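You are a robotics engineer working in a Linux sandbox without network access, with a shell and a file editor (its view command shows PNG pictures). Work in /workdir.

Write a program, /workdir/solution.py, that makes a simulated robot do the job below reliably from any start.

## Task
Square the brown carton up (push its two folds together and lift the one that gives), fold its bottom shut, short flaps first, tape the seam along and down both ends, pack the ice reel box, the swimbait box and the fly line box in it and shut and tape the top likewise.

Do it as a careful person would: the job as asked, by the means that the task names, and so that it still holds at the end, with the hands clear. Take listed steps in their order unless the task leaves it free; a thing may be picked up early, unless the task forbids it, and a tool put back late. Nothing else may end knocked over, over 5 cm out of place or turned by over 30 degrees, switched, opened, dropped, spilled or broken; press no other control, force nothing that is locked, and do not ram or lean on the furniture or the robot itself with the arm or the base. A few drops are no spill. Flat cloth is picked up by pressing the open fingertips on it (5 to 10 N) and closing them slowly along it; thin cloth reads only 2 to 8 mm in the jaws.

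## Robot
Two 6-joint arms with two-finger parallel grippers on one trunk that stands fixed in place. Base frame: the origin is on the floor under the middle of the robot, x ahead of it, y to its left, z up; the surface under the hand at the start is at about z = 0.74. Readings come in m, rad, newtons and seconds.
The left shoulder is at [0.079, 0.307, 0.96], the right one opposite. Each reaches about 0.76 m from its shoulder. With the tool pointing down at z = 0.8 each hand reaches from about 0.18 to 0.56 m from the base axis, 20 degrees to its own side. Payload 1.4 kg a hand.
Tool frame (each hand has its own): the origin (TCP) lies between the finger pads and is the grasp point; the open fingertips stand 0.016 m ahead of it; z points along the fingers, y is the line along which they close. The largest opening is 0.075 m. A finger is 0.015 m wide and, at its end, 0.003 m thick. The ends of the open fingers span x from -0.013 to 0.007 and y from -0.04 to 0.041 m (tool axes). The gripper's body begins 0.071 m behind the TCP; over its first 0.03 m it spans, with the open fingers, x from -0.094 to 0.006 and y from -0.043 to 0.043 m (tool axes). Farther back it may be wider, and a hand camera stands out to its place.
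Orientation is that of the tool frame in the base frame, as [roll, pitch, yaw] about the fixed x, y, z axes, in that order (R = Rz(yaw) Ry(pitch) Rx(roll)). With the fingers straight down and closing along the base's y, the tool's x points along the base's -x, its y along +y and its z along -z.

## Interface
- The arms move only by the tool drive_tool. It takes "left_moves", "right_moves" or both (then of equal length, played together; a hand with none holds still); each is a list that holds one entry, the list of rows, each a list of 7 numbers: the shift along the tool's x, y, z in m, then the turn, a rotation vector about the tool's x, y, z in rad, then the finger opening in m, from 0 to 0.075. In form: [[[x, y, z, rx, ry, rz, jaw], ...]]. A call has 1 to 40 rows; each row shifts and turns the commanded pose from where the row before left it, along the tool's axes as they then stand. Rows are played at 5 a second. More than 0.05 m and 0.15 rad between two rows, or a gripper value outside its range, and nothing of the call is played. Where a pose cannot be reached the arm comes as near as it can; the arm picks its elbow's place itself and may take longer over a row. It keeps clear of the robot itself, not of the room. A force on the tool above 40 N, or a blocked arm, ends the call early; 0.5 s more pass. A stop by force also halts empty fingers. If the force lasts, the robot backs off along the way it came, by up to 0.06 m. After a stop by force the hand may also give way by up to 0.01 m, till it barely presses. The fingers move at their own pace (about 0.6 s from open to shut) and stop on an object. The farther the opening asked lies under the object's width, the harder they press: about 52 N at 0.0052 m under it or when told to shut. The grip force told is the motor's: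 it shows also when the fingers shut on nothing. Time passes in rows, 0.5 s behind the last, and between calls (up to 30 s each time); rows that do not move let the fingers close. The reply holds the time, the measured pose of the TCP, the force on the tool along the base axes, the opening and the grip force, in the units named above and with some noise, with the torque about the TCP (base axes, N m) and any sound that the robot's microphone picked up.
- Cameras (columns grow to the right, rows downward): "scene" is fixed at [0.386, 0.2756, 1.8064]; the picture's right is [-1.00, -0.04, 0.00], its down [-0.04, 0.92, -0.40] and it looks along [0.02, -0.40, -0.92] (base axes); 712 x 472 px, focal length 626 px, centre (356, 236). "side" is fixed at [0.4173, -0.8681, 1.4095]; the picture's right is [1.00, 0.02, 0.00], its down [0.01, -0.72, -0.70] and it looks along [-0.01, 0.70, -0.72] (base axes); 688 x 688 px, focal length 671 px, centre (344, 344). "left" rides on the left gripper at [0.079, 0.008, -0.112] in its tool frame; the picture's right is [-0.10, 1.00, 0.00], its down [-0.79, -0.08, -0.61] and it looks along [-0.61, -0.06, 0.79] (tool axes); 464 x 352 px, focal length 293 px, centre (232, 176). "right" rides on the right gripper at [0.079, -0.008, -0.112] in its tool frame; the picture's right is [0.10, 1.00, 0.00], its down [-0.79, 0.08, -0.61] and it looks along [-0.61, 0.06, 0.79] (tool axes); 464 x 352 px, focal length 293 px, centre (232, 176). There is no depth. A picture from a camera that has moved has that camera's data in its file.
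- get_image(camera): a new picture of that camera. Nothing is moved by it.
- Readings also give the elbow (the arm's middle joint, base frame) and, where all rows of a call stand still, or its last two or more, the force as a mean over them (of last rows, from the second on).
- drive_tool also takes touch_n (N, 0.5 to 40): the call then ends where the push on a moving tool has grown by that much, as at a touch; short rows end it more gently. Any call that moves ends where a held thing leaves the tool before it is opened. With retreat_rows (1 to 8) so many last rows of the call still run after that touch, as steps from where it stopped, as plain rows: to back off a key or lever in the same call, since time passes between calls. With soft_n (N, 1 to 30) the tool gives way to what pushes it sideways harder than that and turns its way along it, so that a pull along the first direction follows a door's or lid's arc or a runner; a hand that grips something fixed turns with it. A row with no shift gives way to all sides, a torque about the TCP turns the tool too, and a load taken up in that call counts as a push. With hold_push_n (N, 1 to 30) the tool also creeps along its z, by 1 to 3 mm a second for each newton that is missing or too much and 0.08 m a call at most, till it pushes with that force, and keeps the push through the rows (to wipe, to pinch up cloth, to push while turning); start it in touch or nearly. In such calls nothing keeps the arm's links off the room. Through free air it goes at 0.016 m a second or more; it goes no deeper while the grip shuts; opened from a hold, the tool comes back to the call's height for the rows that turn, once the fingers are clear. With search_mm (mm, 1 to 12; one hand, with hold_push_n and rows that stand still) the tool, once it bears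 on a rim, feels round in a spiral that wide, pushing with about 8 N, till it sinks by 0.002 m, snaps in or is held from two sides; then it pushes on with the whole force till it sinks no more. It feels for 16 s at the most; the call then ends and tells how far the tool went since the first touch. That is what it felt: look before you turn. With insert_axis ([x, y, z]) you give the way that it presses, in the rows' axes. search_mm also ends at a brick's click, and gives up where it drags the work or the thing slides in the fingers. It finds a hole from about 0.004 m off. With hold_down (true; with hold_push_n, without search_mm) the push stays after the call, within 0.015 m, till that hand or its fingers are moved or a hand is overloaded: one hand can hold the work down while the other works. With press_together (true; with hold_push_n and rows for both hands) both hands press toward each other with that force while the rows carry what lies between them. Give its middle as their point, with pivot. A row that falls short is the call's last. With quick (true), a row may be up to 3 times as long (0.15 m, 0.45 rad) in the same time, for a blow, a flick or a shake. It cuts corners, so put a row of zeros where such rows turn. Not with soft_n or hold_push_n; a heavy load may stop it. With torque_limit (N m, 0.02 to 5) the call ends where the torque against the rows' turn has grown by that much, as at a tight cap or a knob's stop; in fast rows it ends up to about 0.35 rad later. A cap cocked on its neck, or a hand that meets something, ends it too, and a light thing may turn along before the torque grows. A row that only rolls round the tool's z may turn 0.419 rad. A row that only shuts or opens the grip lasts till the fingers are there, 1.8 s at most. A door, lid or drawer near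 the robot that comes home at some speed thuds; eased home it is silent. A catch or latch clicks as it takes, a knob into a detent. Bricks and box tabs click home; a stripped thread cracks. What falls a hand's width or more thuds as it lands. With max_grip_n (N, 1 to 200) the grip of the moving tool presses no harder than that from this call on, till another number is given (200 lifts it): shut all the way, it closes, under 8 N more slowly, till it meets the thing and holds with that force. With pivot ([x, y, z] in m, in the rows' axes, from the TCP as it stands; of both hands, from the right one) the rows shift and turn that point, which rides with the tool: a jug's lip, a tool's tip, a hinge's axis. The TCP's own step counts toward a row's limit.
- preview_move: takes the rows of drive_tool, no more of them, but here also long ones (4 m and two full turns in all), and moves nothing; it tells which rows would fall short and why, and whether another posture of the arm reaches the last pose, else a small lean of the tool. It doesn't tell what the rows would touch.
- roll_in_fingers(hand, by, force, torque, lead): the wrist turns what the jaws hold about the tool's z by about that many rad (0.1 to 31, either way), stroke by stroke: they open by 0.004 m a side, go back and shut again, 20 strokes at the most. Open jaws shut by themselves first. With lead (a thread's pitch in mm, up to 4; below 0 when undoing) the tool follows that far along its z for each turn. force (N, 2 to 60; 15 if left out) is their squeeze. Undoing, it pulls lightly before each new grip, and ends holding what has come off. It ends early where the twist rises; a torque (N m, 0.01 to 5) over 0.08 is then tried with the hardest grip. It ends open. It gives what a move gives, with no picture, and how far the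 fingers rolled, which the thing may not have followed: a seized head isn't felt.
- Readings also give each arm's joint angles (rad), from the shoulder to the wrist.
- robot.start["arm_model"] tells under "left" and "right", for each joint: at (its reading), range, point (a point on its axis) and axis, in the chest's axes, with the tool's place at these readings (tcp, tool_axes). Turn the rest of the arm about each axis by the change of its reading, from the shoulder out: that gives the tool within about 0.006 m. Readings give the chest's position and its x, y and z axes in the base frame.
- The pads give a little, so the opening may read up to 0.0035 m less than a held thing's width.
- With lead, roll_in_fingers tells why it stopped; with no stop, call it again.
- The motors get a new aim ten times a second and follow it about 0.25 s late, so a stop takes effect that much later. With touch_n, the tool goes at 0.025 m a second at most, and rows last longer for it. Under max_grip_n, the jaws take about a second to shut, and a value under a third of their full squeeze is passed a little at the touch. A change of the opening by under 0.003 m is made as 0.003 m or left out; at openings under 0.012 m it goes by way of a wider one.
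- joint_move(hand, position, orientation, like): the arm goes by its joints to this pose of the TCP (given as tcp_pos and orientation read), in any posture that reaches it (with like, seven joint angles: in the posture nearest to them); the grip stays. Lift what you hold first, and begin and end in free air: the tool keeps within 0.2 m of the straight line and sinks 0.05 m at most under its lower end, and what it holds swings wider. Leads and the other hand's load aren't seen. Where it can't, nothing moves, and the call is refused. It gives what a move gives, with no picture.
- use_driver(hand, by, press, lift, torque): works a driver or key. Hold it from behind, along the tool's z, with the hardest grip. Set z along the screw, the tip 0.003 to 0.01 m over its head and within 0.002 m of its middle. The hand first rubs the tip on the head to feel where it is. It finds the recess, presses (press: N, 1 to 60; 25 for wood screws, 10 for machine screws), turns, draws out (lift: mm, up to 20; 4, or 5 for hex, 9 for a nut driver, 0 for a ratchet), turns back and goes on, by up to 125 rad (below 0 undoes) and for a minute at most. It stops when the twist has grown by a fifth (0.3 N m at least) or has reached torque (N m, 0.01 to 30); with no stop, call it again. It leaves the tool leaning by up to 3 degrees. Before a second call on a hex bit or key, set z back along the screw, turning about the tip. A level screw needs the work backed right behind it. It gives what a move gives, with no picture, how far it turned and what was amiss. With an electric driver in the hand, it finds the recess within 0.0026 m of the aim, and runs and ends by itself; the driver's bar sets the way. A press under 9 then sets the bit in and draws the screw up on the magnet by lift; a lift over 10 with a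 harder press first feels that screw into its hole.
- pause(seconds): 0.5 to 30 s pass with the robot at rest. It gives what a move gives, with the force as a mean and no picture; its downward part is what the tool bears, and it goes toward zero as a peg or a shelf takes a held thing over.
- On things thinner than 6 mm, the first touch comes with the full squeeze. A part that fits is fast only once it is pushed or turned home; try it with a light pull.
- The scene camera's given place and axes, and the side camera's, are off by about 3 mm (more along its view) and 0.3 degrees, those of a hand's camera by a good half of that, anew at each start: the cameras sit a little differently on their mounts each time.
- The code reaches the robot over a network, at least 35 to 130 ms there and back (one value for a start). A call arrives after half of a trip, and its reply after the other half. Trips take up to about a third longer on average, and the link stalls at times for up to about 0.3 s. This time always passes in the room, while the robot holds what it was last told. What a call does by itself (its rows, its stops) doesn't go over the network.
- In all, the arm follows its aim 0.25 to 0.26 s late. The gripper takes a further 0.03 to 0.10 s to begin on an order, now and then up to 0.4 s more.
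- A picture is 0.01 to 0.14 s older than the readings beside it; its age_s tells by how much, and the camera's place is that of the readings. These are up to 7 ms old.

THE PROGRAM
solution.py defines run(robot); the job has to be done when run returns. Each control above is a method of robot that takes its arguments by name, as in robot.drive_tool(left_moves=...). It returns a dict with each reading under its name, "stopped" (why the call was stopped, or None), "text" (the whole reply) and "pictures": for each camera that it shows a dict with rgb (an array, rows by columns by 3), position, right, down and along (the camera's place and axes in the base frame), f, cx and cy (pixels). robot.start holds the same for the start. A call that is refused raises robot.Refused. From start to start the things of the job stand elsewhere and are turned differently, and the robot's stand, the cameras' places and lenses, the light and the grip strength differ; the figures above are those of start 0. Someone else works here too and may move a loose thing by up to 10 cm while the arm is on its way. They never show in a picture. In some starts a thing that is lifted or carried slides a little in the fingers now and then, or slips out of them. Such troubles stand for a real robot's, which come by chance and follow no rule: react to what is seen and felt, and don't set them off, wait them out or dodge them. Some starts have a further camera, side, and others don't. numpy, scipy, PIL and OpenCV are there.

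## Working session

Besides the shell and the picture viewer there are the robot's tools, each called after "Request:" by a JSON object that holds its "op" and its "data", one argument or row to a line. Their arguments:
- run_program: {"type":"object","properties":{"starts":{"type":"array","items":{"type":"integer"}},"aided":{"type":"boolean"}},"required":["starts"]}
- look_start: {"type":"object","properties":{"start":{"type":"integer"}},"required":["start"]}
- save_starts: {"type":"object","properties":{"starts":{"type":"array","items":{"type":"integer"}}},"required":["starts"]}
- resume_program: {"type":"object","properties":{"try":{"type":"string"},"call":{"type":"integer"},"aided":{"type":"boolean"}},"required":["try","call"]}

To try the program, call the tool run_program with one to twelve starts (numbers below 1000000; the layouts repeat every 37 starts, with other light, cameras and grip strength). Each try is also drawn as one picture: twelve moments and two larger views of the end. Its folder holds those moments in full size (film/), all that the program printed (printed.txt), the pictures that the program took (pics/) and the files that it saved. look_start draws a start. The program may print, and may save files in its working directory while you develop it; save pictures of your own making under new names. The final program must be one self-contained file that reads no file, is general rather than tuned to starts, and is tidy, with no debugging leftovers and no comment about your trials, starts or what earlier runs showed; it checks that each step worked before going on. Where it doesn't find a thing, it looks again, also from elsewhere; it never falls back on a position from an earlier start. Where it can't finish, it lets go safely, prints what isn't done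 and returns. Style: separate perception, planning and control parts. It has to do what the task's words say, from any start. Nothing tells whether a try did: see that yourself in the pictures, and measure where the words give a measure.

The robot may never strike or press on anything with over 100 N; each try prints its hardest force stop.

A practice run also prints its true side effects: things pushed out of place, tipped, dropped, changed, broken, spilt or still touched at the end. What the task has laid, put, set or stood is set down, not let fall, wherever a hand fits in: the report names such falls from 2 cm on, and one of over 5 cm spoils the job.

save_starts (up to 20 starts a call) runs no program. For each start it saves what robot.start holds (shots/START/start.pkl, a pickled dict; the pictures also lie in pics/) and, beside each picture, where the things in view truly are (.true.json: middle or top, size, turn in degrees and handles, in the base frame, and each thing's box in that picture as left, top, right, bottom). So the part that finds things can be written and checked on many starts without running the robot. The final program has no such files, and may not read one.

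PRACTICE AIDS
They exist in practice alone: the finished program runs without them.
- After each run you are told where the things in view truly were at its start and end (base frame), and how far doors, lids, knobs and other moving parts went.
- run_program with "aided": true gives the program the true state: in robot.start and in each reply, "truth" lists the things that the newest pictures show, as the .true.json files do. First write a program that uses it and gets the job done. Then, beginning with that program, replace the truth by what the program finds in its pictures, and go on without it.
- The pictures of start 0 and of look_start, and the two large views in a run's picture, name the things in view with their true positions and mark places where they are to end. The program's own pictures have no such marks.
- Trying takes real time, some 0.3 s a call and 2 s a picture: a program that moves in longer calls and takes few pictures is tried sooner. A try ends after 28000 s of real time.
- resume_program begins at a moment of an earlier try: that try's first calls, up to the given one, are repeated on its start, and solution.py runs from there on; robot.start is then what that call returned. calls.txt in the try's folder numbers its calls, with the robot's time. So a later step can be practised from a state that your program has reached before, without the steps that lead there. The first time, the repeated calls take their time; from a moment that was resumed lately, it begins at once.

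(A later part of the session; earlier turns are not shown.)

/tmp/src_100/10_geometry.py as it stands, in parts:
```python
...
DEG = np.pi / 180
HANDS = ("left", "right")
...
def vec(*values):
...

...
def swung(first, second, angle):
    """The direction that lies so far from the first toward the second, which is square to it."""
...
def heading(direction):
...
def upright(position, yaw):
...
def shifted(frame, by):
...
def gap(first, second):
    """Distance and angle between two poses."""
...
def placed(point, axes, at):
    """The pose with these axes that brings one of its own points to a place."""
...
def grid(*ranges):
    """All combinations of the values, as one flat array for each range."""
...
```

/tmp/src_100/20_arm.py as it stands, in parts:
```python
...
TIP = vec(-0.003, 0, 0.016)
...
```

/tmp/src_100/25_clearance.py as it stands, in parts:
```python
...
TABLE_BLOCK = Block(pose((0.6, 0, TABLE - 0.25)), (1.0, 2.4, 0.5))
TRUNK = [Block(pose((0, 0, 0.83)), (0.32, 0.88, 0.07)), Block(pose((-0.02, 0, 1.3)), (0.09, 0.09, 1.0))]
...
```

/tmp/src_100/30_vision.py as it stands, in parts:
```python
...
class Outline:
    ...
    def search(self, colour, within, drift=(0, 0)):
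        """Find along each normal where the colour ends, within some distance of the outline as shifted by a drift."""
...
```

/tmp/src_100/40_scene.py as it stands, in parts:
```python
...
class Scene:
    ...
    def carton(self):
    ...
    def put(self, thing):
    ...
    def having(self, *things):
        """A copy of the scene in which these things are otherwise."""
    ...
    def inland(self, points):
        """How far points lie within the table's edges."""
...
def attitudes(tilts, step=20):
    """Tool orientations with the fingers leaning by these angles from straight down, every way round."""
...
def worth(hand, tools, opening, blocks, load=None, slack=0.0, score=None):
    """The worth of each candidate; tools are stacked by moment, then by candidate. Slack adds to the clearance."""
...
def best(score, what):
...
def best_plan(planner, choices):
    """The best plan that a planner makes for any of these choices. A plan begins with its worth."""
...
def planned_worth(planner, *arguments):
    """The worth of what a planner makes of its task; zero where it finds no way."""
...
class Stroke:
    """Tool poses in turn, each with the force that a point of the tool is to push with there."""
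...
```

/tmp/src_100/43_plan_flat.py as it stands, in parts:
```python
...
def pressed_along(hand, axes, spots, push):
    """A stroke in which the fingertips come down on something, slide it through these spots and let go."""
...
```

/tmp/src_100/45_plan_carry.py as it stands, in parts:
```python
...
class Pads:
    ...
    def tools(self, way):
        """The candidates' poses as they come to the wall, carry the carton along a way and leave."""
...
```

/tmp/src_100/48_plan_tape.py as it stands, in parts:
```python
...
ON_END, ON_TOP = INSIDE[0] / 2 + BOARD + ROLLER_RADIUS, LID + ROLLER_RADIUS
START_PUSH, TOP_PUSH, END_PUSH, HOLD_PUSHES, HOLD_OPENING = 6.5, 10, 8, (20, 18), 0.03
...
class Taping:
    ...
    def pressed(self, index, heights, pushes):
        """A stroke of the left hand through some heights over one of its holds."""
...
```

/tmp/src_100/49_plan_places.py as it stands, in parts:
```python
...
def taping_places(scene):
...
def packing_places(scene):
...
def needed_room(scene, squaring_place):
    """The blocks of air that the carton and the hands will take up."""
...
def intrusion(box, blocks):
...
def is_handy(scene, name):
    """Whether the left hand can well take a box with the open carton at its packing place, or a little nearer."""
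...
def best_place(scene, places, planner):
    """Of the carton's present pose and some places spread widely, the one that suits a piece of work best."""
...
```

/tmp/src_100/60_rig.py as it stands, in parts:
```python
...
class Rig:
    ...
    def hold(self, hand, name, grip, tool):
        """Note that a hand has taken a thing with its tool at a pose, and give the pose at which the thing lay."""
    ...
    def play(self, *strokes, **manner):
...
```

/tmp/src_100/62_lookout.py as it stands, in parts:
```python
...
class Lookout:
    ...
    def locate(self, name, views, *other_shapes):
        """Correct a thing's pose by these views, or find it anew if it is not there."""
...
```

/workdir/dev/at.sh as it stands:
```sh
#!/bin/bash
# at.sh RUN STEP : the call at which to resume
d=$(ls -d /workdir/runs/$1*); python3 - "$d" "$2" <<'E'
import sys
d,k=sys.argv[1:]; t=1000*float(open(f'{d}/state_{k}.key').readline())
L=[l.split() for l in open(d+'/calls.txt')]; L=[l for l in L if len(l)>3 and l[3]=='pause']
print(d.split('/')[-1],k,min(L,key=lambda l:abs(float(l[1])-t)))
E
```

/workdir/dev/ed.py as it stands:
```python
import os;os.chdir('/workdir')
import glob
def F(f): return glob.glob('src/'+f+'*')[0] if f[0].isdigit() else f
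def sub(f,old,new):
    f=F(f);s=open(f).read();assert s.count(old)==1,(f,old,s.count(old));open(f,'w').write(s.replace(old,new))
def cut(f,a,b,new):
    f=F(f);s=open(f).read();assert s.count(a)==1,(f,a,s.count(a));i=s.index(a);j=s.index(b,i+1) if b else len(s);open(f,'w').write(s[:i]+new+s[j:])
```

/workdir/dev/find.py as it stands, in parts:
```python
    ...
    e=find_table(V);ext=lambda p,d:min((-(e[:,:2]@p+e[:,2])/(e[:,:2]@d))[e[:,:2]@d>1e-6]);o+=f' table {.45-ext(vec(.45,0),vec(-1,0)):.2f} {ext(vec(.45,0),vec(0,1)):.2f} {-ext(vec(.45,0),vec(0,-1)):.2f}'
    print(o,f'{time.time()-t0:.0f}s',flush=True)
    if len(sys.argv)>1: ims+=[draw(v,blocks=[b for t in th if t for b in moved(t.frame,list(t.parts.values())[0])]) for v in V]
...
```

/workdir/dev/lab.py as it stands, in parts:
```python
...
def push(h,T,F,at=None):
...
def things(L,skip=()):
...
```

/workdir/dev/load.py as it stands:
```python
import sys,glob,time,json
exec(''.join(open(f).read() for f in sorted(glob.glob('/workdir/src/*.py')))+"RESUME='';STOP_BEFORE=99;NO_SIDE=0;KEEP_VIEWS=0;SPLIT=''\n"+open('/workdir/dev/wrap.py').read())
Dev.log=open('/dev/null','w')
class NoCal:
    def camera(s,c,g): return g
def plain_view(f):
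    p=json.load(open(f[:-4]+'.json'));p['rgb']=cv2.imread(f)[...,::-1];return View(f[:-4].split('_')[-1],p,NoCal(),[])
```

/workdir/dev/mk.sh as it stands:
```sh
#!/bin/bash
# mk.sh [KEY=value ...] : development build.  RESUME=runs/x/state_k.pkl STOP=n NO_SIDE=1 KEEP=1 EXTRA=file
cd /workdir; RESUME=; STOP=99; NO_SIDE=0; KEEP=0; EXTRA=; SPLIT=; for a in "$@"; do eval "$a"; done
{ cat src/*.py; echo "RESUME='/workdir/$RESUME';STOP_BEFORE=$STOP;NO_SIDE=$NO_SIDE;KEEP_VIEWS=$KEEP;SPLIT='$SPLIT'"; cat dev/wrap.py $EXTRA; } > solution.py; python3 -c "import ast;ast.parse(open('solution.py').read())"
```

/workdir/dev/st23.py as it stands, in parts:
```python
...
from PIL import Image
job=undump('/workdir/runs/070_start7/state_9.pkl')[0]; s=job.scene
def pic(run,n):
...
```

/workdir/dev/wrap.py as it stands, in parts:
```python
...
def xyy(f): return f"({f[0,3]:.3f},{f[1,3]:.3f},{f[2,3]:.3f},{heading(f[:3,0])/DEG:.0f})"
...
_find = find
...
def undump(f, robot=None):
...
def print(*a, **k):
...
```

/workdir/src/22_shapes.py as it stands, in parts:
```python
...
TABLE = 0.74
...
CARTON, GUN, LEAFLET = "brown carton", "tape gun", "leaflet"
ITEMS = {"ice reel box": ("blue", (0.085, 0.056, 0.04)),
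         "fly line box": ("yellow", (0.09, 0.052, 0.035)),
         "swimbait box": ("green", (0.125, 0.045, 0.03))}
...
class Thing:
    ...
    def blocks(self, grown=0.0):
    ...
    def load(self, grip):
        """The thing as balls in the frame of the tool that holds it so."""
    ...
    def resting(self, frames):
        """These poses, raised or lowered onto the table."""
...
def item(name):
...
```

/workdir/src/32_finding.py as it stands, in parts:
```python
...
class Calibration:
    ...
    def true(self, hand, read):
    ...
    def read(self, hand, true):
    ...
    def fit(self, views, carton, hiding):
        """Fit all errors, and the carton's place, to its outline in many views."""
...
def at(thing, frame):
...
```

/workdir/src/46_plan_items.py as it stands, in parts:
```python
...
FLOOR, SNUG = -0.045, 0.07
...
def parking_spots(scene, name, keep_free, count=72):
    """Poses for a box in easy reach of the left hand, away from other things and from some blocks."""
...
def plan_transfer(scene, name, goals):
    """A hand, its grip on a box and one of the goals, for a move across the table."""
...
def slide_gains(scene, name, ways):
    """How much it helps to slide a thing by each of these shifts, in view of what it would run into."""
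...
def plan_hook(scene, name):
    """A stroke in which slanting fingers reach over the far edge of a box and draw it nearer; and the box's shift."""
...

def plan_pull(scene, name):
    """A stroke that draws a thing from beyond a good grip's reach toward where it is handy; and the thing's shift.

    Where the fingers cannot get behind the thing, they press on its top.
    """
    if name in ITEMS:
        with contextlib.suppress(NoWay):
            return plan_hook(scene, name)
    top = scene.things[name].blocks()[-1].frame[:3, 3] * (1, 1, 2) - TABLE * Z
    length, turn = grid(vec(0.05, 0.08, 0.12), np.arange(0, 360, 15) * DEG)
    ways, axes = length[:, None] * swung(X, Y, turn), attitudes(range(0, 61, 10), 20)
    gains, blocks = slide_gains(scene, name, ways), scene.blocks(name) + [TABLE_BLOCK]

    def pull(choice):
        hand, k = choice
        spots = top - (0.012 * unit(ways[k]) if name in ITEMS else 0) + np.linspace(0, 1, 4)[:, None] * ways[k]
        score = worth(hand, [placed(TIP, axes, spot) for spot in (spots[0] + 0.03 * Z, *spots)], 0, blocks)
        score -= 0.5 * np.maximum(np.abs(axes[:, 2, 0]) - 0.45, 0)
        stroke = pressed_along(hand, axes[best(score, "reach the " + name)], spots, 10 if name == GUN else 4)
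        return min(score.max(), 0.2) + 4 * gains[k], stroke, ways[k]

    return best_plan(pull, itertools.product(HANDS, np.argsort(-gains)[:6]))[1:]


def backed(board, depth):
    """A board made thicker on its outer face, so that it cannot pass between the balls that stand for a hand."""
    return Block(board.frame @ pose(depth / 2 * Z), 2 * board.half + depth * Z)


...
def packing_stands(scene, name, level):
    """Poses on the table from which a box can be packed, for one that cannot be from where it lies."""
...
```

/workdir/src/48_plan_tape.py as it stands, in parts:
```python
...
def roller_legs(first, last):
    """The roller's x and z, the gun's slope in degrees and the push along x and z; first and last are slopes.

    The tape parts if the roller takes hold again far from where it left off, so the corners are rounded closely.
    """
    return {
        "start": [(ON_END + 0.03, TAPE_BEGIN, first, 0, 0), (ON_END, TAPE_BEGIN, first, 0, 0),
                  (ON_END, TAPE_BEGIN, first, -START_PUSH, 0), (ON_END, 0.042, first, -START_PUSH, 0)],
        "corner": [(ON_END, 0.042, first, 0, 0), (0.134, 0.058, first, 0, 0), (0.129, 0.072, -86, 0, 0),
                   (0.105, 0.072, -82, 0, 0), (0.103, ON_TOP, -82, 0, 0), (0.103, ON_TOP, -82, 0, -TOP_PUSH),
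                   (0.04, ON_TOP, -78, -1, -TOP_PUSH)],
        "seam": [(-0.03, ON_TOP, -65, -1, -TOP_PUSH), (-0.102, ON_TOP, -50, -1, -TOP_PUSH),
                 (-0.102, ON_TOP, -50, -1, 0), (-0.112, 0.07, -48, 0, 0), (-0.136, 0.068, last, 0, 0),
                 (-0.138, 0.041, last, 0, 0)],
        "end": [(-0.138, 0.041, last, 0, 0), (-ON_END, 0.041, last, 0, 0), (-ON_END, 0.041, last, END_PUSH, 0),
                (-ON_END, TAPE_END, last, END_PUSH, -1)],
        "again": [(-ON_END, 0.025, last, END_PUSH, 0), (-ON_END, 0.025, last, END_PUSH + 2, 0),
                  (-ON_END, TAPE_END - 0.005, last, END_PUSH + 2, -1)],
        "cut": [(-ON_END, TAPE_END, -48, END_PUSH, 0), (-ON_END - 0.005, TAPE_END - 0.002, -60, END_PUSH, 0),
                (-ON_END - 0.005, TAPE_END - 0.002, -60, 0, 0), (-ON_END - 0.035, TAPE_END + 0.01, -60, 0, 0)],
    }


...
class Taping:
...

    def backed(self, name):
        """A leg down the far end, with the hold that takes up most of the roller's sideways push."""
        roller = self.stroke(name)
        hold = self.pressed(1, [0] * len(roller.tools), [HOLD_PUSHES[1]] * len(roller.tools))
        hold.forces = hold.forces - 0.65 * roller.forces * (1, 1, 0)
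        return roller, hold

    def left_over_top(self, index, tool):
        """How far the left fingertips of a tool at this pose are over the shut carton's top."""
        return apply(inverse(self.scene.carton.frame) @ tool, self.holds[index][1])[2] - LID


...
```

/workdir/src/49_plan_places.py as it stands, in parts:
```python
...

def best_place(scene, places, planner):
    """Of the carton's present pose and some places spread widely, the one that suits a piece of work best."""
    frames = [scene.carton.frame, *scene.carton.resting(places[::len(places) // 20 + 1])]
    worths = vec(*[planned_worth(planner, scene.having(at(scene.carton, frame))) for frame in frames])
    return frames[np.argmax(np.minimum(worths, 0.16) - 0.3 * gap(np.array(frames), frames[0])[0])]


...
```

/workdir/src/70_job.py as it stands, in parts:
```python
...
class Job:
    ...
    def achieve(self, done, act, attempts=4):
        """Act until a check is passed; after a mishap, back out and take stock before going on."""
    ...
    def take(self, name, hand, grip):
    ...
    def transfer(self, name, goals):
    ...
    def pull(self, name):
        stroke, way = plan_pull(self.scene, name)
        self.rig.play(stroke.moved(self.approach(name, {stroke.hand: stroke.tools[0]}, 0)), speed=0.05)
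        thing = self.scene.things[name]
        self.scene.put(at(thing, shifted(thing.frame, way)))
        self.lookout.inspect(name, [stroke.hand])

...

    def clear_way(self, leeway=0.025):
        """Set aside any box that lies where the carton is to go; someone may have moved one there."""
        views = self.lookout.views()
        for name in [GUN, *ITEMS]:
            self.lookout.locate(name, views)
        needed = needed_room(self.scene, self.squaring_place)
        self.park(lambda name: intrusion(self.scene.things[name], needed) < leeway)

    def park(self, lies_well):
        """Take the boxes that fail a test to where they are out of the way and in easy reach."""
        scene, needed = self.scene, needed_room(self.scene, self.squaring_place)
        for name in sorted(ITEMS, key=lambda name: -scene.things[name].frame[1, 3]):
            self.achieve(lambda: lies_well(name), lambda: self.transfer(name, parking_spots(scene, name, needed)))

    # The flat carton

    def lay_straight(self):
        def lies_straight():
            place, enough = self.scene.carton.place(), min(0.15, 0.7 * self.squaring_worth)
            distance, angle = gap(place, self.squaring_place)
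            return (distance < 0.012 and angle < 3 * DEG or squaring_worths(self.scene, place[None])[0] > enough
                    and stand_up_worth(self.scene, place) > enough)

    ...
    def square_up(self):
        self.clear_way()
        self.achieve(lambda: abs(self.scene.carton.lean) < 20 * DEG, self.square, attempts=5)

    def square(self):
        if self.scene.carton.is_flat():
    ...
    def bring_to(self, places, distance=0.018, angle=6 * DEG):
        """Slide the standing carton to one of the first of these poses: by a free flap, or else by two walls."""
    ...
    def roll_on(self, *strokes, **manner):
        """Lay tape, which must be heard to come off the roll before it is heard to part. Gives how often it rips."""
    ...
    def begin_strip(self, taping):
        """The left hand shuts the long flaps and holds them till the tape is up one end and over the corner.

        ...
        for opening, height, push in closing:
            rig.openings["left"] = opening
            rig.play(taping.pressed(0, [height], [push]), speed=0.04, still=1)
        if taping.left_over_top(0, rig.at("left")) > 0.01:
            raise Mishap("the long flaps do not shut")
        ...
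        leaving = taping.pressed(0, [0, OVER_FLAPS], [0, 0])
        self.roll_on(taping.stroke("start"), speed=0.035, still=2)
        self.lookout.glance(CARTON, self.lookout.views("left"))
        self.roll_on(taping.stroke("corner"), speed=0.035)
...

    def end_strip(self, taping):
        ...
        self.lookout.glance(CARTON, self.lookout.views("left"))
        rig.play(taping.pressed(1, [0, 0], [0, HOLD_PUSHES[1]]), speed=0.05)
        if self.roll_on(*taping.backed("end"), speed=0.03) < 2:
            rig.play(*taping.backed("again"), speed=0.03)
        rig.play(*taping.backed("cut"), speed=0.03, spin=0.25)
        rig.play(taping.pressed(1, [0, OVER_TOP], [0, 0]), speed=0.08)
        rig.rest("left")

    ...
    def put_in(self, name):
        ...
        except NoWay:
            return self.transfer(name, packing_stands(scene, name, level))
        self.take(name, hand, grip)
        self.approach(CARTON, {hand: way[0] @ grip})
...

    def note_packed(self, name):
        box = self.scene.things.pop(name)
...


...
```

View /workdir/runs/105_start251/film.png

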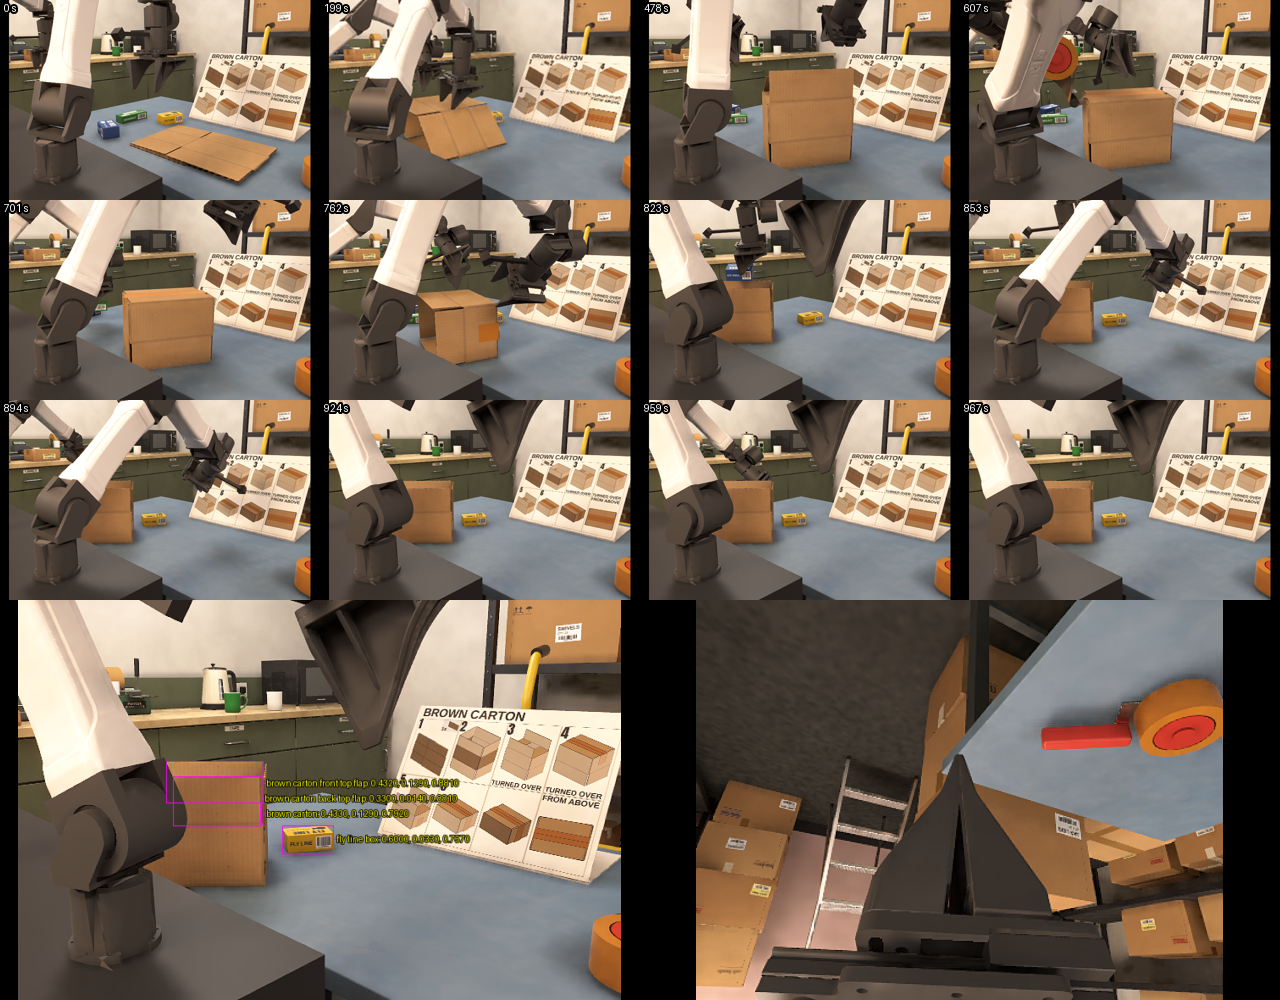

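```bash
cd /workdir; sed -n '/===== 8/,$p' runs/106_start251/log.txt | grep -E "=====|pull:|LOC fly|MOVED fly|PRINT|take:|set_down" | sed -E 's/w8[0-9] b.*//' | cut -c1-210 | head -50; sed -n '/^def pressed_along/,/^def /p;/^def worth/,/^def /p;/^def attitudes/,/^def /p' src/*.py
```

```text
[351 629s] ===== 8 turning the carton over real=685
[353 629s] LOC fly line box (0.661,0.002,0.757,162) ['sc', 'si'] err[0.5 0.9 0.5] -0.7d tilt0 
[358 635s] take:2848 | l[0.436 0.226 0.764] e[ 0. -3.  1.] 0.7d F[ 1.  0. -0.] g75 
[360 640s] take:2854 | l[0.436 0.227 0.786] e[ 0. -1. -2.] 0.2d F[-2.  0. -1.] g44 held[-1.  0. -0.] 
[361 642s] set_down:2867>travel | l[0.439 0.226 0.816] e[ 1. -1. -2.] 0.2d F[ 1. -1. -2.] g44 held[-2.  1.  0.] 
[367 648s] set_down:2873 | l[0.437 0.226 0.816] e[-1. -0. -2.] 0.2d F[ 0.  1. -1.] g75 
[375 652s] take:2848 | l[0.438 0.226 0.765] e[ 1. -0.  2.] 0.3d F[-0.  0. -0.] g75 
[377 657s] take:2854 | l[0.436 0.226 0.785] e[-1. -1. -3.] 0.3d F[ 0.  0. -1.] g44 held[-2.  1.  2.] 
[378 658s] set_down:2867>travel | l[0.437 0.226 0.815] e[-0. -0. -3.] 0.3d F[ 1.  1. -1.] g44 held[-2.  1.  1.] 
[384 664s] set_down:2873 | l[0.438 0.227 0.816] e[ 0. -0. -2.] 0.2d F[-0.  0. -1.] g75 
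[392 668s] take:2848 | l[0.437 0.226 0.765] e[ 0. -0.  2.] 0.2d F[ 0. -1.  0.] g75 
[394 673s] take:2854 | l[0.436 0.226 0.786] e[-1. -0. -2.] 0.2d F[-0. -0. -2.] g44 held[-2.  1.  1.] 
[395 675s] set_down:2867>travel | l[0.437 0.227 0.816] e[-1. -0. -2.] 0.2d F[ 0. -0. -2.] g44 held[-3.  1.  2.] 
[401 681s] set_down:2873 | l[0.436 0.227 0.816] e[-1.  0. -2.] 0.2d F[ 1. -0. -0.] g75 
[409 685s] take:2848 | l[0.437 0.227 0.766] e[-0.  0.  3.] 0.2d F[-0.  0.  1.] g75 
[411 690s] take:2854 | l[0.436 0.227 0.786] e[-1.  1. -2.] 0.1d F[ 1.  0. -1.] g44 held[-2.  1.  2.] 
[412 691s] set_down:2867>travel | l[0.436 0.227 0.817] e[-2.  1. -1.] 0.1d F[ 0. -1. -0.] g44 held[-3.  1.  2.] 
[418 697s] set_down:2873 | l[0.437 0.227 0.817] e[-1.  0. -1.] 0.2d F[ 0. -0. -1.] g75 
[466 781s] ===== 9 packing the ice reel box real=857
[471 788s] take:2848 | l[0.494 0.327 0.775] e[-1.  1.  2.] 0.1d F[-0.  1.  0.] g75 
[473 792s] take:2854 | l[0.494 0.327 0.794] e[-1.  2. -3.] 0.5d F[ 0. -1. -2.] g56 held[-4. -1.  3.] 
[488 815s] ===== 10 packing the fly line box real=896
[492 824s] LOC fly line box (0.659,-0.001,0.757,162) ['sc', 'si', 'ri'] err[-0.9 -1.6  0.5] -0.8d tilt0 
[493 829s]    MOVED fly line box [0.66, 0.001, 0.757] 163.0 -> [0.606, 0.03, 0.757] 150.0 0
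[493 829s] pull:2878 | r[ 0.65  -0.013  0.807] e[ 1. -1. -1.] 0.5d F[ 1. -1. -2.] g0 
[499 831s] LOC fly line box (0.604,0.031,0.757,149) ['ri', 'sc', 'si'] err[-1.6  1.1  0.5] -0.6d tilt0 
[503 838s] LOC fly line box (0.610,0.036,0.757,150) ['sc', 'si', 'le'] err[4.  5.7 0.5] +0.0d tilt0 
[504 843s]    MOVED fly line box [0.606, 0.03, 0.757] 150.0 -> [0.644, 0.09, 0.757] 150.0 0
[504 843s] pull:2878 | l[0.619 0.066 0.81 ] e[ 1.  1. -2.] 0.4d F[ 0. -0. -2.] g0 
PRINT trying again: left hand out of reach, approached as far as the arm can: row 6 (row 6: joint 4 at its end (1 is at the shoulder); short by 0.01 m and 0.017 rad)
[523 871s] LOC fly line box (0.643,0.091,0.757,149) ['sc', 'si', 'le'] err[-0.9  0.8  0.5] -0.6d tilt0 
[528 879s] LOC fly line box (0.643,0.089,0.757,150) ['sc', 'si', 'le'] err[-0.7 -0.7  0.5] +0.0d tilt0 
[529 881s] take:2848 | l[0.633 0.095 0.763] e[-0. -0. -1.] 0.3d F[-2.  1.  1.] g75 
[531 886s] take:2854 | l[0.632 0.096 0.781] e[-2.  1. -7.] 0.3d F[-0.  0. -1.] g51 held[ 1. -0. -0.] 
[532 888s] set_down:2867>travel | l[0.501 0.306 0.813] e[-4. -0. -6.] 1.1d F[ 2. -0. -1.] g51 held[1. 1. 0.] 
[538 895s] set_down:2873 | l[0.504 0.305 0.814] e[-1. -1. -5.] 0.6d F[-0. -0. -1.] g75 
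[541 895s] LOC fly line box (0.512,0.299,0.757,150) ['sc', 'si', 'le'] err[-0.8 -1.   0.5] -0.2d tilt0 
[545 898s] LOC fly line box (0.510,0.302,0.757,150) ['sc', 'si', 'le'] err[-3.4  2.3  0.5] -0.4d tilt0 
[546 900s] take:2848 | l[0.516 0.295 0.768] e[-1. -2. -0.] 0.6d F[-1.  0.  1.] g75 
[548 905s] take:2854 | l[0.515 0.296 0.788] e[-2. -2. -5.] 0.6d F[ 1.  0. -2.] g51 held[-3. -1. -0.] 
[559 918s]    MOVED fly line box [0.36, 0.045, 0.775] 136.0 -> [0.36, 0.042, 0.765] 138.0 0
PRINT end call 562 t=923 real=1007 
def attitudes(tilts, step=20):
    """Tool orientations with the fingers leaning by these angles from straight down, every way round."""
    tilt, azimuth, roll = grid(np.array(tilts) * DEG, *[np.arange(0, 360, step) * DEG] * 2)
    along, level = swung(-Z, swung(X, Y, azimuth), tilt), swung(Y, -X, azimuth)
    return tool_axes(along, swung(level, cross(along, level), roll))[(tilt > 0) | (azimuth == 0)]


def worth(hand, tools, opening, blocks, load=None, slack=0.0, score=None):
def worth(hand, tools, opening, blocks, load=None, slack=0.0, score=None):
    """The worth of each candidate; tools are stacked by moment, then by candidate. Slack adds to the clearance."""
    tools = np.asarray(tools)
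    reach = reach_margin(hand, tools).min(axis=0)
    score = np.minimum(reach - 0.6 * np.maximum(reach - AMPLE / 2, 0), AMPLE if score is None else score)
    for moment in tools:
        keep = np.flatnonzero(score > 0)
        for part in np.array_split(keep, len(keep) // 500 + 1) if len(keep) else ():
            balls = arm_balls(hand, moment[part], opening, load)
            room = np.minimum(clearance(balls, blocks) + slack, own_room(balls) / 2)
            score[part] = np.minimum(score[part], PER_METRE * room)
    return score


def best(score, what):
def pressed_along(hand, axes, spots, push):
    """A stroke in which the fingertips come down on something, slide it through these spots and let go."""
    pulls = TABLE_FRICTION * push * unit(np.gradient(spots, axis=0) + 1e-9) - push * Z
    spots = np.vstack([spots[0] + 0.03 * Z, spots[0], spots[0], spots, spots[-1], spots[-1], spots[-1] + 0.03 * Z])
    forces = np.vstack([np.zeros((2, 3)), -push * Z, pulls, -push * Z, np.zeros((2, 3))])
    return Stroke(hand, placed(lowest_tip(axes), axes, spots), forces)


def plan_slide(scene, goal):
```

```bash
cd /workdir; cat > /tmp/t1.py <<'P'
exec(open('/workdir/dev/load.py').read())
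import os
P='/workdir/runs/105_start251/pics/'
fs=sorted(f for f in os.listdir(P) if f.endswith('scene.png'))
box=item('fly line box');last=None
for f in fs[::2]:
    v=plain_view(P+f); fit=_find([v],box,[np.eye(3)],[])
    if fit.share>.6 and fit.hits>15:
        s=xyy(fit.thing.frame)
        if last is None or gap(last,fit.thing.frame)[0]>.004: print(f,s)
        last=fit.thing.frame
print(fs[-1])
P
python3 /tmp/t1.py; ls runs/105_start251/pics/000*png
```

```text
000_scene.png (0.665,0.004,0.757,-8)
568_scene.png (0.603,0.035,0.757,147)
598_scene.png
runs/105_start251/pics/000_left.png
runs/105_start251/pics/000_right.png
runs/105_start251/pics/000_scene.png
runs/105_start251/pics/000_side.png
```

```bash
cd /workdir; nproc; cat dev/gunmap.py; cat src/40_scene.py | sed -n 1,161p
```

```text
2
"""gunmap.py RUNDIR N SEED: can the planner recover a fallen gun?  Perfect execution is supposed."""
exec(open('/workdir/dev/load.py').read())
job=undump(sys.argv[1]+'/state_7.pkl')[0];rig,scene=job.rig,job.scene;rig.calibration.take(rig.calibration.values)
grip=plan_taping(scene)[1].grip;rnd=np.random.default_rng(int(sys.argv[3]));gun=scene.things[GUN];gun=at(tape_gun(),gun.frame)
print('leaf',xyy(scene.things[LEAFLET].frame))
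for name,a in zip('ABCDE',resting_attitudes(gun)):
    o=[]
    while len(o)<int(sys.argv[2]):
        f=gun.resting(upright(vec(rnd.uniform(.35,.72),rnd.uniform(-.66,-.25),0),rnd.uniform(-np.pi,np.pi))@pose(axes=a));scene.put(at(gun,f))
        if not len(gun_spots(scene,f[None],0.003)): continue
        steps=''
        for k in range(9):
            f0=scene.things[GUN].frame
            if not quarters_over(f0) and gun_worth(scene,f0,grip)>2*LEAST: steps+='.';break
            try:
                over=quarters_over(f0)
                try:
                    g,goal=plan_righting(scene) if over else plan_gun_shift(scene,gun_stands(scene,job.gun_home,grip));tips=abs((goal@g)[2,1])>.5;steps+='r' if tips else 's'
                    if tips: goal=gun.resting(upright(goal[:3,3],heading(goal[:3,0]))@pose(axes=GUN_ON_EDGE[0] if quarters_over(goal) else np.eye(3)))
                except NoWay:
                    goal=shifted(f0,plan_pull(scene,GUN)[1]);steps+='p'
                scene.put(at(gun,goal))
            except Mishap as e: steps+='X';break
        o.append(steps if steps[-1]=='.' and len(steps)<6 else f'{steps}({f[0,3]:.2f},{f[1,3]:.2f},{heading(f[:3,0])/DEG:.0f})')
    print(name,' '.join(o),flush=True)
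# ----------------------------------------------------------------------------------------------
# Planning: the scene, and the rating of moves. A worth is the least margin of any joint, in rad,
# or the least clearance, with a centimetre counted as a quarter of a radian
# ----------------------------------------------------------------------------------------------

AMPLE, PER_METRE, LEAST = 0.4, 25, 0.04


class Mishap(Exception):
    """A step has gone wrong; it may be tried again."""


class Moved(Mishap):
    """A thing has turned out to be elsewhere."""


class NoWay(Mishap):
    """The arms cannot do a step with the things where they are."""


class Stuck(Exception):
    """A step cannot be done."""


class Scene:
    """What is known of the table and of the things on it."""

    def __init__(self):
        self.things, self.table = {}, None

    @property
    def carton(self):
        return self.things[CARTON]

    def put(self, thing):
        self.things[thing.name] = thing

    def having(self, *things):
        """A copy of the scene in which these things are otherwise."""
        twin = copy.copy(self)
        twin.things = {**self.things, **{thing.name: thing for thing in things}}
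        return twin

    def without(self, *names):
        twin = copy.copy(self)
        twin.things = {name: thing for name, thing in self.things.items() if name not in names}
        return twin

    @contextlib.contextmanager
    def wary_of(self, thing):
        """Pictures from afar may mislead, so the hands also keep clear of where a thing was thought to be."""
        if gap(thing.frame, self.things[thing.name].frame)[0] > 0.025:
            self.put(at(Thing("doubt", {}, [at(thing, pose()).hull()]), thing.frame))
        try:
            yield
        finally:
            self.things.pop("doubt", None)

    def blocks(self, *but):
        """The things as obstacles, a carton as its hull."""
        groups = [[thing.hull()] if name == CARTON else thing.blocks(0.008 * (name == LEAFLET))
                  for name, thing in self.things.items() if name not in but]
        return sum(groups, [])

    def hiding(self, name):
        """What may hide a thing from a camera."""
        return TRUNK + PLINTHS + [block for other, thing in self.things.items() if other != name
                                  for block in thing.blocks()]

    def inland(self, points):
        """How far points lie within the table's edges."""
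        return -(points[..., :2] @ self.table[:, :2].T + self.table[:, 2]).max(axis=-1)


def attitudes(tilts, step=20):
    """Tool orientations with the fingers leaning by these angles from straight down, every way round."""
    tilt, azimuth, roll = grid(np.array(tilts) * DEG, *[np.arange(0, 360, step) * DEG] * 2)
    along, level = swung(-Z, swung(X, Y, azimuth), tilt), swung(Y, -X, azimuth)
    return tool_axes(along, swung(level, cross(along, level), roll))[(tilt > 0) | (azimuth == 0)]


def worth(hand, tools, opening, blocks, load=None, slack=0.0, score=None):
    """The worth of each candidate; tools are stacked by moment, then by candidate. Slack adds to the clearance."""
    tools = np.asarray(tools)
    reach = reach_margin(hand, tools).min(axis=0)
    score = np.minimum(reach - 0.6 * np.maximum(reach - AMPLE / 2, 0), AMPLE if score is None else score)
    for moment in tools:
        keep = np.flatnonzero(score > 0)
        for part in np.array_split(keep, len(keep) // 500 + 1) if len(keep) else ():
            balls = arm_balls(hand, moment[part], opening, load)
            room = np.minimum(clearance(balls, blocks) + slack, own_room(balls) / 2)
            score[part] = np.minimum(score[part], PER_METRE * room)
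    return score


def best(score, what):
    index = np.unravel_index(np.argmax(score), np.shape(score))
    if np.asarray(score)[index] < LEAST:
        raise NoWay("the arms find no way to " + what)
    return index if len(index) > 1 else index[0]


def some(places, what):
    if not len(places):
        raise NoWay("there is no place " + what)
    return places


def best_plan(planner, choices):
    """The best plan that a planner makes for any of these choices. A plan begins with its worth."""
    plans, failure = [], None
    for choice in choices:
        try:
            plans.append(planner(choice))
        except Mishap as mishap:
            failure = mishap
    if not plans:
        raise failure
    return max(plans, key=lambda plan: plan[0])


def planned_worth(planner, *arguments):
    """The worth of what a planner makes of its task; zero where it finds no way."""
    try:
        return planner(*arguments)[0]
    except Mishap:
        return 0


def apart(first, second):
    """The worth of the gap between the two arms."""
    return 5 * (spacing(first[..., 1::2, :], second[..., 1::2, :]) - 0.025)


def best_pair(tools, scores, openings, what, count=40):
    """For each hand the index of its candidate, so that both are good and the arms stay apart."""
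    picks, balls = {}, {}
    for hand in HANDS:
        order = np.argsort(-scores[hand])[:max(np.sum(scores[hand] > scores[hand].max() / 2), 1)]
        picks[hand] = order[np.unique(np.int32(np.linspace(0, 1, count) ** 2 * (len(order) - 1)))]
        balls[hand] = arm_balls(hand, np.asarray(tools[hand])[:, picks[hand]], openings[hand])
    gaps = np.min([apart(left[:, None], right) for left, right in zip(*balls.values())], axis=0)
    left, right = (scores[hand][picks[hand]] for hand in HANDS)
    score = np.minimum(np.minimum.outer(left, right), gaps) + 0.02 * np.add.outer(left, right)
    return {hand: picks[hand][index] for hand, index in zip(HANDS, best(score, what))}, score.max()


class Stroke:
    """Tool poses in turn, each with the force that a point of the tool is to push with there."""

    def __init__(self, hand, tools, forces=(0, 0, 0), points=TIP):
        self.hand, self.tools = hand, np.asarray(tools)
        self.forces, self.points = (np.broadcast_to(values, (len(tools), 3)) for values in (forces, points))

    def moved(self, shift):
        return Stroke(self.hand, shift @ self.tools, self.forces @ shift[:3, :3].T, self.points)

    def aims(self):
        return [pressing(self.hand, *moment) for moment in zip(self.tools, self.forces, self.points)]
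```

```bash
cd /workdir; cat > dev/boxmap.py <<'P'
"""boxmap.py RUNDIR N SEED: can the planner pack a box from anywhere, with the carton at its packing place?"""
exec(open('/workdir/dev/load.py').read())
job=undump(sys.argv[1]+'/state_9.pkl')[0];rig,scene=job.rig,job.scene;rig.calibration.take(rig.calibration.values)
rnd=np.random.default_rng(int(sys.argv[3]));carton=scene.carton
for n in ITEMS: scene.things.pop(n)
print('leaf',xyy(scene.things[LEAFLET].frame),'carton',xyy(carton.frame))
for name in ITEMS:
    o=[];level=FLOOR+(.04 if name[0]=='s' else 0);box=item(name);t0=time.time()
    while len(o)<int(sys.argv[2]):
        scene.put(carton);f=box.resting(upright(vec(rnd.uniform(.2,.76),rnd.uniform(-.1,.46),0),rnd.uniform(-np.pi,np.pi)));scene.put(at(box,f))
        if intrusion(scene.things[name],scene.blocks(name)+TRUNK)>-.01 or scene.inland(f[:3,3])<.02: continue
        steps='';planner=functools.partial(plan_packing,name=name,level=level)
        for k in range(6):
            scene.put(carton)
            try:
                if planned_worth(planner,scene)>0: steps+='.';break
                if planned_worth(planner,scene.having(at(carton,best_place(scene,packing_places(scene),planner)))): steps+='C.';break
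                try: goal=plan_transfer(scene,name,packing_stands(scene,name,level))[2];steps+='t'
                except Mishap:
                    stroke,way=plan_pull(scene,name);hook=not stroke.forces.any();goal=shifted(scene.things[name].frame,way);steps+=stroke.hand[0] if hook else 'p'
                    if not hook: break
                scene.put(at(box,goal))
            except Mishap as e: steps+='X';break
        o.append(steps if steps[-1]=='.' and len(steps)<5 else f'{steps}({f[0,3]:.2f},{f[1,3]:.2f},{heading(f[:3,0])/DEG%180:.0f})')
    scene.things.pop(name);print(name,f'{time.time()-t0:.0f}s',' '.join(o),flush=True)
P
export OMP_NUM_THREADS=1 OPENBLAS_NUM_THREADS=1; (timeout 560 python3 dev/boxmap.py runs/106_start251 20 1 > /tmp/b1 2>&1 &); timeout 560 python3 dev/boxmap.py runs/106_start228 20 2 > /tmp/b2 2>&1; sleep 5; cat /tmp/b1 /tmp/b2
```

```text
leaf (0.774,-0.220,0.740,1) carton (0.378,0.075,0.792,136)
ice reel box 81s t. t. . t. C. t. . t. C. C. lt. . rt. p(0.59,0.00,143) t. l. rp(0.59,-0.03,135) . lp(0.74,0.33,105) t.
fly line box 80s . . t. p(0.74,0.12,106) rp(0.67,-0.03,84) t. . . l. rrt. . . . t. . t. llC. C. ll. .
leaf (0.744,-0.239,0.740,2) carton (0.377,0.077,0.792,136)
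ice reel box 51s . . . . . rp(0.59,-0.04,38) t. . . l. . . l. . t. . . . rl. p(0.75,0.15,115)
fly line box 110s . . ll. l. . . p(0.66,-0.03,168) . . . p(0.74,0.30,86) p(0.74,0.05,93) . t. l. t. rlp(0.62,-0.08,72) l. p(0.74,0.09,62) lt.
swimbait box 69s t. t. . l. . t. . . . . . lt. l. . C. . l. t. . .
```

```bash
cd /workdir; cp -r src /tmp/src_105; python3 - <<'P'
import sys; sys.path.insert(0,'dev')
from ed import *
# boxes are only hooked; the gun is pressed on
cut('46','def plan_pull(scene, name):','def backed(board','''def plan_drag(scene, name):
    """A stroke that presses on a thing beyond a grip's reach and draws it toward where it is handy; and its shift."""
    top = scene.things[name].blocks()[-1].frame[:3, 3] * (1, 1, 2) - TABLE * Z
    length, turn = grid(vec(0.05, 0.08, 0.12), np.arange(0, 360, 15) * DEG)
    ways, axes = length[:, None] * swung(X, Y, turn), attitudes(range(0, 61, 10), 20)
    gains, blocks = slide_gains(scene, name, ways), scene.blocks(name) + [TABLE_BLOCK]

    def drag(choice):
        hand, k = choice
        spots = top + np.linspace(0, 1, 4)[:, None] * ways[k]
        score = worth(hand, [placed(TIP, axes, spot) for spot in (spots[0] + 0.03 * Z, *spots)], 0, blocks)
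        score -= 0.5 * np.maximum(np.abs(axes[:, 2, 0]) - 0.45, 0)
        stroke = pressed_along(hand, axes[best(score, "reach the " + name)], spots, 10)
        return min(score.max(), 0.2) + 4 * gains[k], stroke, ways[k]

    return best_plan(drag, itertools.product(HANDS, np.argsort(-gains)[:6]))[1:]


''')
sub('49','def best_place(','''def handy_spots(scene, name, keep_free):
    """Poses for a box outside some blocks, at which it will be handy for packing."""
    box = scene.things[name]
    spots = (spot for spot in parking_spots(scene, name, keep_free, 360)[::5]
             if is_handy(scene.having(at(box, spot)), name))
    return list(itertools.islice(spots, 16))


def best_place(''')
sub('70','stroke, way = plan_pull(self.scene, name)','stroke, way = (plan_hook if name in ITEMS else plan_drag)(self.scene, name)')
cut('70','    def clear_way(self','    # The flat carton','''    def boxes_left_first(self):
        return sorted(set(ITEMS) & set(self.scene.things), key=lambda name: -self.scene.things[name].frame[1, 3])

    def clear_way(self, leeway=0.025):
        """Set aside any box that lies where the carton is to go; someone may have moved one there."""
        scene, views = self.scene, self.lookout.views()
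        for name in [GUN, *self.boxes_left_first()]:
            self.lookout.locate(name, views)
        needed = needed_room(scene, self.squaring_place)
        for name in self.boxes_left_first():
            self.achieve(lambda: intrusion(scene.things[name], needed) < leeway,
                         lambda: self.transfer(name, parking_spots(scene, name, needed)))

    def gather_boxes(self):
        """Bring the boxes into easy reach, as far as can be, while the carton does not stand before them."""
        scene, needed = self.scene, needed_room(self.scene, self.squaring_place)
        self.clear_way()
        for name in self.boxes_left_first():
            with contextlib.suppress(Stuck):
                self.achieve(lambda: is_handy(scene, name),
                             lambda: self.transfer(name, handy_spots(scene, name, needed)))
        self.clear_way()

''')
sub('70','''        self.clear_way()
        with contextlib.suppress(Stuck):
            self.park(functools.partial(is_handy, self.scene))
''','''        self.gather_boxes()
''')
sub('70','''            return self.transfer(name, packing_stands(scene, name, level))
''','''            return self.fetch_box(name, packing_stands(scene, name, level))
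''')
sub('70','''    def note_packed(''','''    def fetch_box(self, name, stands):
        """Take a box to one of these poses; to get at one that lies behind the carton, that is moved aside."""
        try:
            self.transfer(name, stands)
        except NoWay:
            self.bring_to(taping_places(self.scene))
            self.gather_boxes()

    def note_packed(''')
P
cat > dev/boxmap2.py <<'P'
"""boxmap2.py RUNDIR STATE N SEED: can the planner make a box handy at that step?"""
exec(open('/workdir/dev/load.py').read())
job=undump(sys.argv[1]+f'/state_{sys.argv[2]}.pkl')[0];rig,scene=job.rig,job.scene;rig.calibration.take(rig.calibration.values)
rnd=np.random.default_rng(int(sys.argv[4]));carton=scene.carton
for n in ITEMS: scene.things.pop(n)
print('leaf',xyy(scene.things[LEAFLET].frame),'carton',xyy(carton.frame));needed=needed_room(scene,job.squaring_place)
poses=[(.66,0,163),(.6,.03,149),(.59,0,143),(.59,-.03,135),(.67,-.03,84),(.66,-.03,168),(.62,-.08,72),(.743,.189,152),(.695,.133,84),(.74,.12,106),(.74,.3,86),(.74,.05,93),(.74,.09,62),(.7,0,90),(.7,0,45),(.7,0,0),(.7,0,135),(.67,.115,119),(.65,.12,6)]
for name in ['fly line box']:
    o=[];box=item(name);t0=time.time()
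    for x,y,a in poses:
        f=box.resting(upright(vec(x,y,0),a*DEG));scene.put(at(box,f));steps=''
        for k in range(6):
            try:
                if is_handy(scene,name): steps+='.';break
                try: goal=plan_transfer(scene,name,handy_spots(scene,name,needed))[2];steps+='t'
                except Mishap:
                    stroke,way=plan_hook(scene,name);goal=shifted(scene.things[name].frame,way);steps+=stroke.hand[0]
                scene.put(at(box,goal))
            except Mishap as e: steps+='X';break
        o.append(f'{steps}({x},{y},{a})')
    scene.things.pop(name);print(name,f'{time.time()-t0:.0f}s',' '.join(o),flush=True)
P
sed -i 's/plan_pull(scene,GUN)/plan_drag(scene,GUN)/' dev/gunmap.py
export OMP_NUM_THREADS=1 OPENBLAS_NUM_THREADS=1; (timeout 560 python3 dev/boxmap2.py runs/106_start251 3 20 1 > /tmp/b1 2>&1 &); timeout 560 python3 dev/boxmap2.py runs/106_start251 8 20 2 > /tmp/b2 2>&1; sleep 15; cat /tmp/b1 /tmp/b2
```

```text
leaf (0.774,-0.220,0.740,1) carton (0.411,-0.150,0.746,-101)
fly line box 29s t.(0.66,0,163) t.(0.6,0.03,149) t.(0.59,0,143) t.(0.59,-0.03,135) llt.(0.67,-0.03,84) t.(0.66,-0.03,168) t.(0.62,-0.08,72) .(0.743,0.189,152) ll.(0.695,0.133,84) X(0.74,0.12,106) X(0.74,0.3,86) X(0.74,0.05,93) X(0.74,0.09,62) llll.(0.7,0,90) t.(0.7,0,45) l.(0.7,0,0) .(0.7,0,135) .(0.67,0.115,119) .(0.65,0.12,6)
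leaf (0.774,-0.220,0.740,1) carton (0.423,-0.199,0.867,-31)
fly line box 31s t.(0.66,0,163) t.(0.6,0.03,149) t.(0.59,0,143) t.(0.59,-0.03,135) llt.(0.67,-0.03,84) t.(0.66,-0.03,168) rlt.(0.62,-0.08,72) .(0.743,0.189,152) ll.(0.695,0.133,84) X(0.74,0.12,106) X(0.74,0.3,86) X(0.74,0.05,93) X(0.74,0.09,62) llll.(0.7,0,90) t.(0.7,0,45) t.(0.7,0,0) .(0.7,0,135) .(0.67,0.115,119) .(0.65,0.12,6)
```

```bash
cd /workdir; sed -i 's/lambda: self.transfer(name, handy_spots(scene, name, needed)))/lambda: self.transfer(name, handy_spots(scene, name, needed)), attempts=6)/' src/70_job.py; python3 - <<'P'
import glob,re,json,numpy as np
seen=set()
for f in sorted(glob.glob('runs/*/log.txt')):
    L=open(f).read().split('\n')
    for i,l in enumerate(L):
        m=re.search(r'MOVED (.*?) \[(.*?)\] (\S+) -> \[(.*?)\] (\S+) (\S+)',l)
        if m and any('is not where it was' in x for x in L[i:i+14]):
            a,b=np.array(eval(m[2])),np.array(eval(m[4]))
            if abs(a[2]-b[2])<.002 and np.linalg.norm(a-b)>.02:
                k=(m[1],tuple(a.round(2)),tuple(b.round(2)))
                if k in seen: continue
                seen.add(k); r=lambda p:np.hypot(p[0]-.079,p[1]-.307)
                print(f[5:17],m[1][:8],a[:2],b[:2].round(2),f'd={np.linalg.norm(a-b):.3f} turn={float(m[5])-float(m[3]):.0f} r {r(a):.2f}->{r(b):.2f}')
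R={}
for f in glob.glob('shots/*/pics/*scene*.true.json')+glob.glob('shots/*/*scene*.true.json'):
    s=int(f.split('/')[1]); t=json.load(open(f)); t=t if isinstance(t,list) else t.get('things',t)
    for x in t:
        if 'box' in x['name']:
            p=x.get('centre') or x.get('middle'); R[(s%37,x['name'])]=(round(np.hypot(p[0]-.079,p[1]-.307),3),p[:2],x.get('yaw'))
print(len({k[0] for k in R}),sorted([(v,k) for k,v in R.items()],reverse=True)[:10])
P
```

```text
045_start0/l fly line [ 0.344 -0.005] [ 0.41 -0.04] d=0.073 turn=-2 r 0.41->0.48
077_start0/l swimbait [0.503 0.061] [ 0.5 -0. ] d=0.062 turn=-1 r 0.49->0.52
080_start13/ ice reel [0.213 0.13 ] [0.25 0.06] d=0.083 turn=-2 r 0.22->0.30
080_start2/l ice reel [0.359 0.145] [0.33 0.09] d=0.057 turn=0 r 0.32->0.33
092_start49/ fly line [ 0.664 -0.047] [0.7  0.03] d=0.082 turn=-54 r 0.68->0.68
092_start50/ swimbait [0.317 0.164] [0.38 0.13] d=0.070 turn=1 r 0.28->0.35
092_start68/ fly line [0.454 0.037] [0.49 0.  ] d=0.048 turn=0 r 0.46->0.51
098_start38/ fly line [0.556 0.131] [0.52 0.05] d=0.086 turn=0 r 0.51->0.51
098_start49/ fly line [ 0.664 -0.047] [0.67 0.06] d=0.112 turn=-16 r 0.68->0.64
099_start67/ fly line [0.546 0.108] [0.48 0.06] d=0.077 turn=0 r 0.51->0.47
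099_start70/ tape gun [ 0.61  -0.564] [ 0.52 -0.54] d=0.094 turn=10 r 1.02->0.95
099_start90/ fly line [0.571 0.24 ] [0.51 0.16] d=0.100 turn=1 r 0.50->0.45
106_start228 ice reel [0.418 0.374] [0.35 0.38] d=0.069 turn=-1 r 0.35->0.28
37 [((np.float64(0.684), [0.664, -0.047], 0.0), (12, 'fly line box')), ((np.float64(0.674), [0.743, 0.189], 152.0), (3, 'fly line box')), ((np.float64(0.657), [0.66, 0.001], 163.0), (29, 'fly line box')), ((np.float64(0.64), [0.695, 0.133], 84.0), (34, 'fly line box')), ((np.float64(0.621), [0.67, 0.115], 119.0), (8, 'fly line box')), ((np.float64(0.603), [0.596, -0.004], 175.0), (21, 'fly line box')), ((np.float64(0.599), [0.648, 0.121], -174.0), (6, 'fly line box')), ((np.float64(0.595), [0.646, 0.127], -164.0), (0, 'ice reel box')), ((np.float64(0.593), [0.624, 0.073], -47.0), (16, 'swimbait box')), ((np.float64(0.577), [0.573, 0.009], 54.0), (35, 'fly line box'))]
```

```bash
cd /workdir; python3 - <<'P'
import sys; sys.path.insert(0,'dev')
from ed import *
sub('48','''        "corner": [(ON_END, 0.042''','''        "ease": [(ON_END, 0.042, first, 0, 0)],
        "corner": [(ON_END, 0.042''')
cut('48','    def backed(self, name):','    def left_over_top','''    def backed(self, name, hold):
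        """A leg on an end wall, and the end of a hold kept up so that it takes most of the roller's sideways push."""
        roller = self.stroke(name)
        forces = hold.forces[-1] - 0.65 * roller.forces * (1, 1, 0)
        return roller, Stroke("left", [hold.tools[-1]] * len(forces), forces, hold.points[-1])

''')
sub('70','''            rig.openings["left"] = opening
            rig.play(taping.pressed(0, [height], [push]), speed=0.04, still=1)
''','''            rig.openings["left"], hold = opening, taping.pressed(0, [height], [push])
            rig.play(hold, speed=0.04, still=1)
''')
sub('70','''        self.roll_on(taping.stroke("start"), speed=0.035, still=2)
''','''        self.roll_on(*taping.backed("start", hold), speed=0.035, still=2)
        rig.play(*taping.backed("ease", hold), speed=0.035)
''')
sub('70','''        rig.play(taping.pressed(1, [0, 0], [0, HOLD_PUSHES[1]]), speed=0.05)
        if self.roll_on(*taping.backed("end"), speed=0.03) < 2:
            rig.play(*taping.backed("again"), speed=0.03)
        rig.play(*taping.backed("cut"), speed=0.03, spin=0.25)
''','''        hold = taping.pressed(1, [0, 0], [0, HOLD_PUSHES[1]])
        rig.play(hold, speed=0.05)
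        if self.roll_on(*taping.backed("end", hold), speed=0.03) < 2:
            rig.play(*taping.backed("again", hold), speed=0.03)
        rig.play(*taping.backed("cut", hold), speed=0.03, spin=0.25)
''')
P
bash dev/mk.sh STOP=8; dev/at.sh 106_start228 7; dev/at.sh 106_start251 7;  dev/at.sh 106_start225 7
```

```text
106_start228 7 ['264', '461.0', 's', 'pause']
106_start251 7 ['274', '485.5', 's', 'pause']
106_start225 7 ['299', '543.0', 's', 'pause']
```

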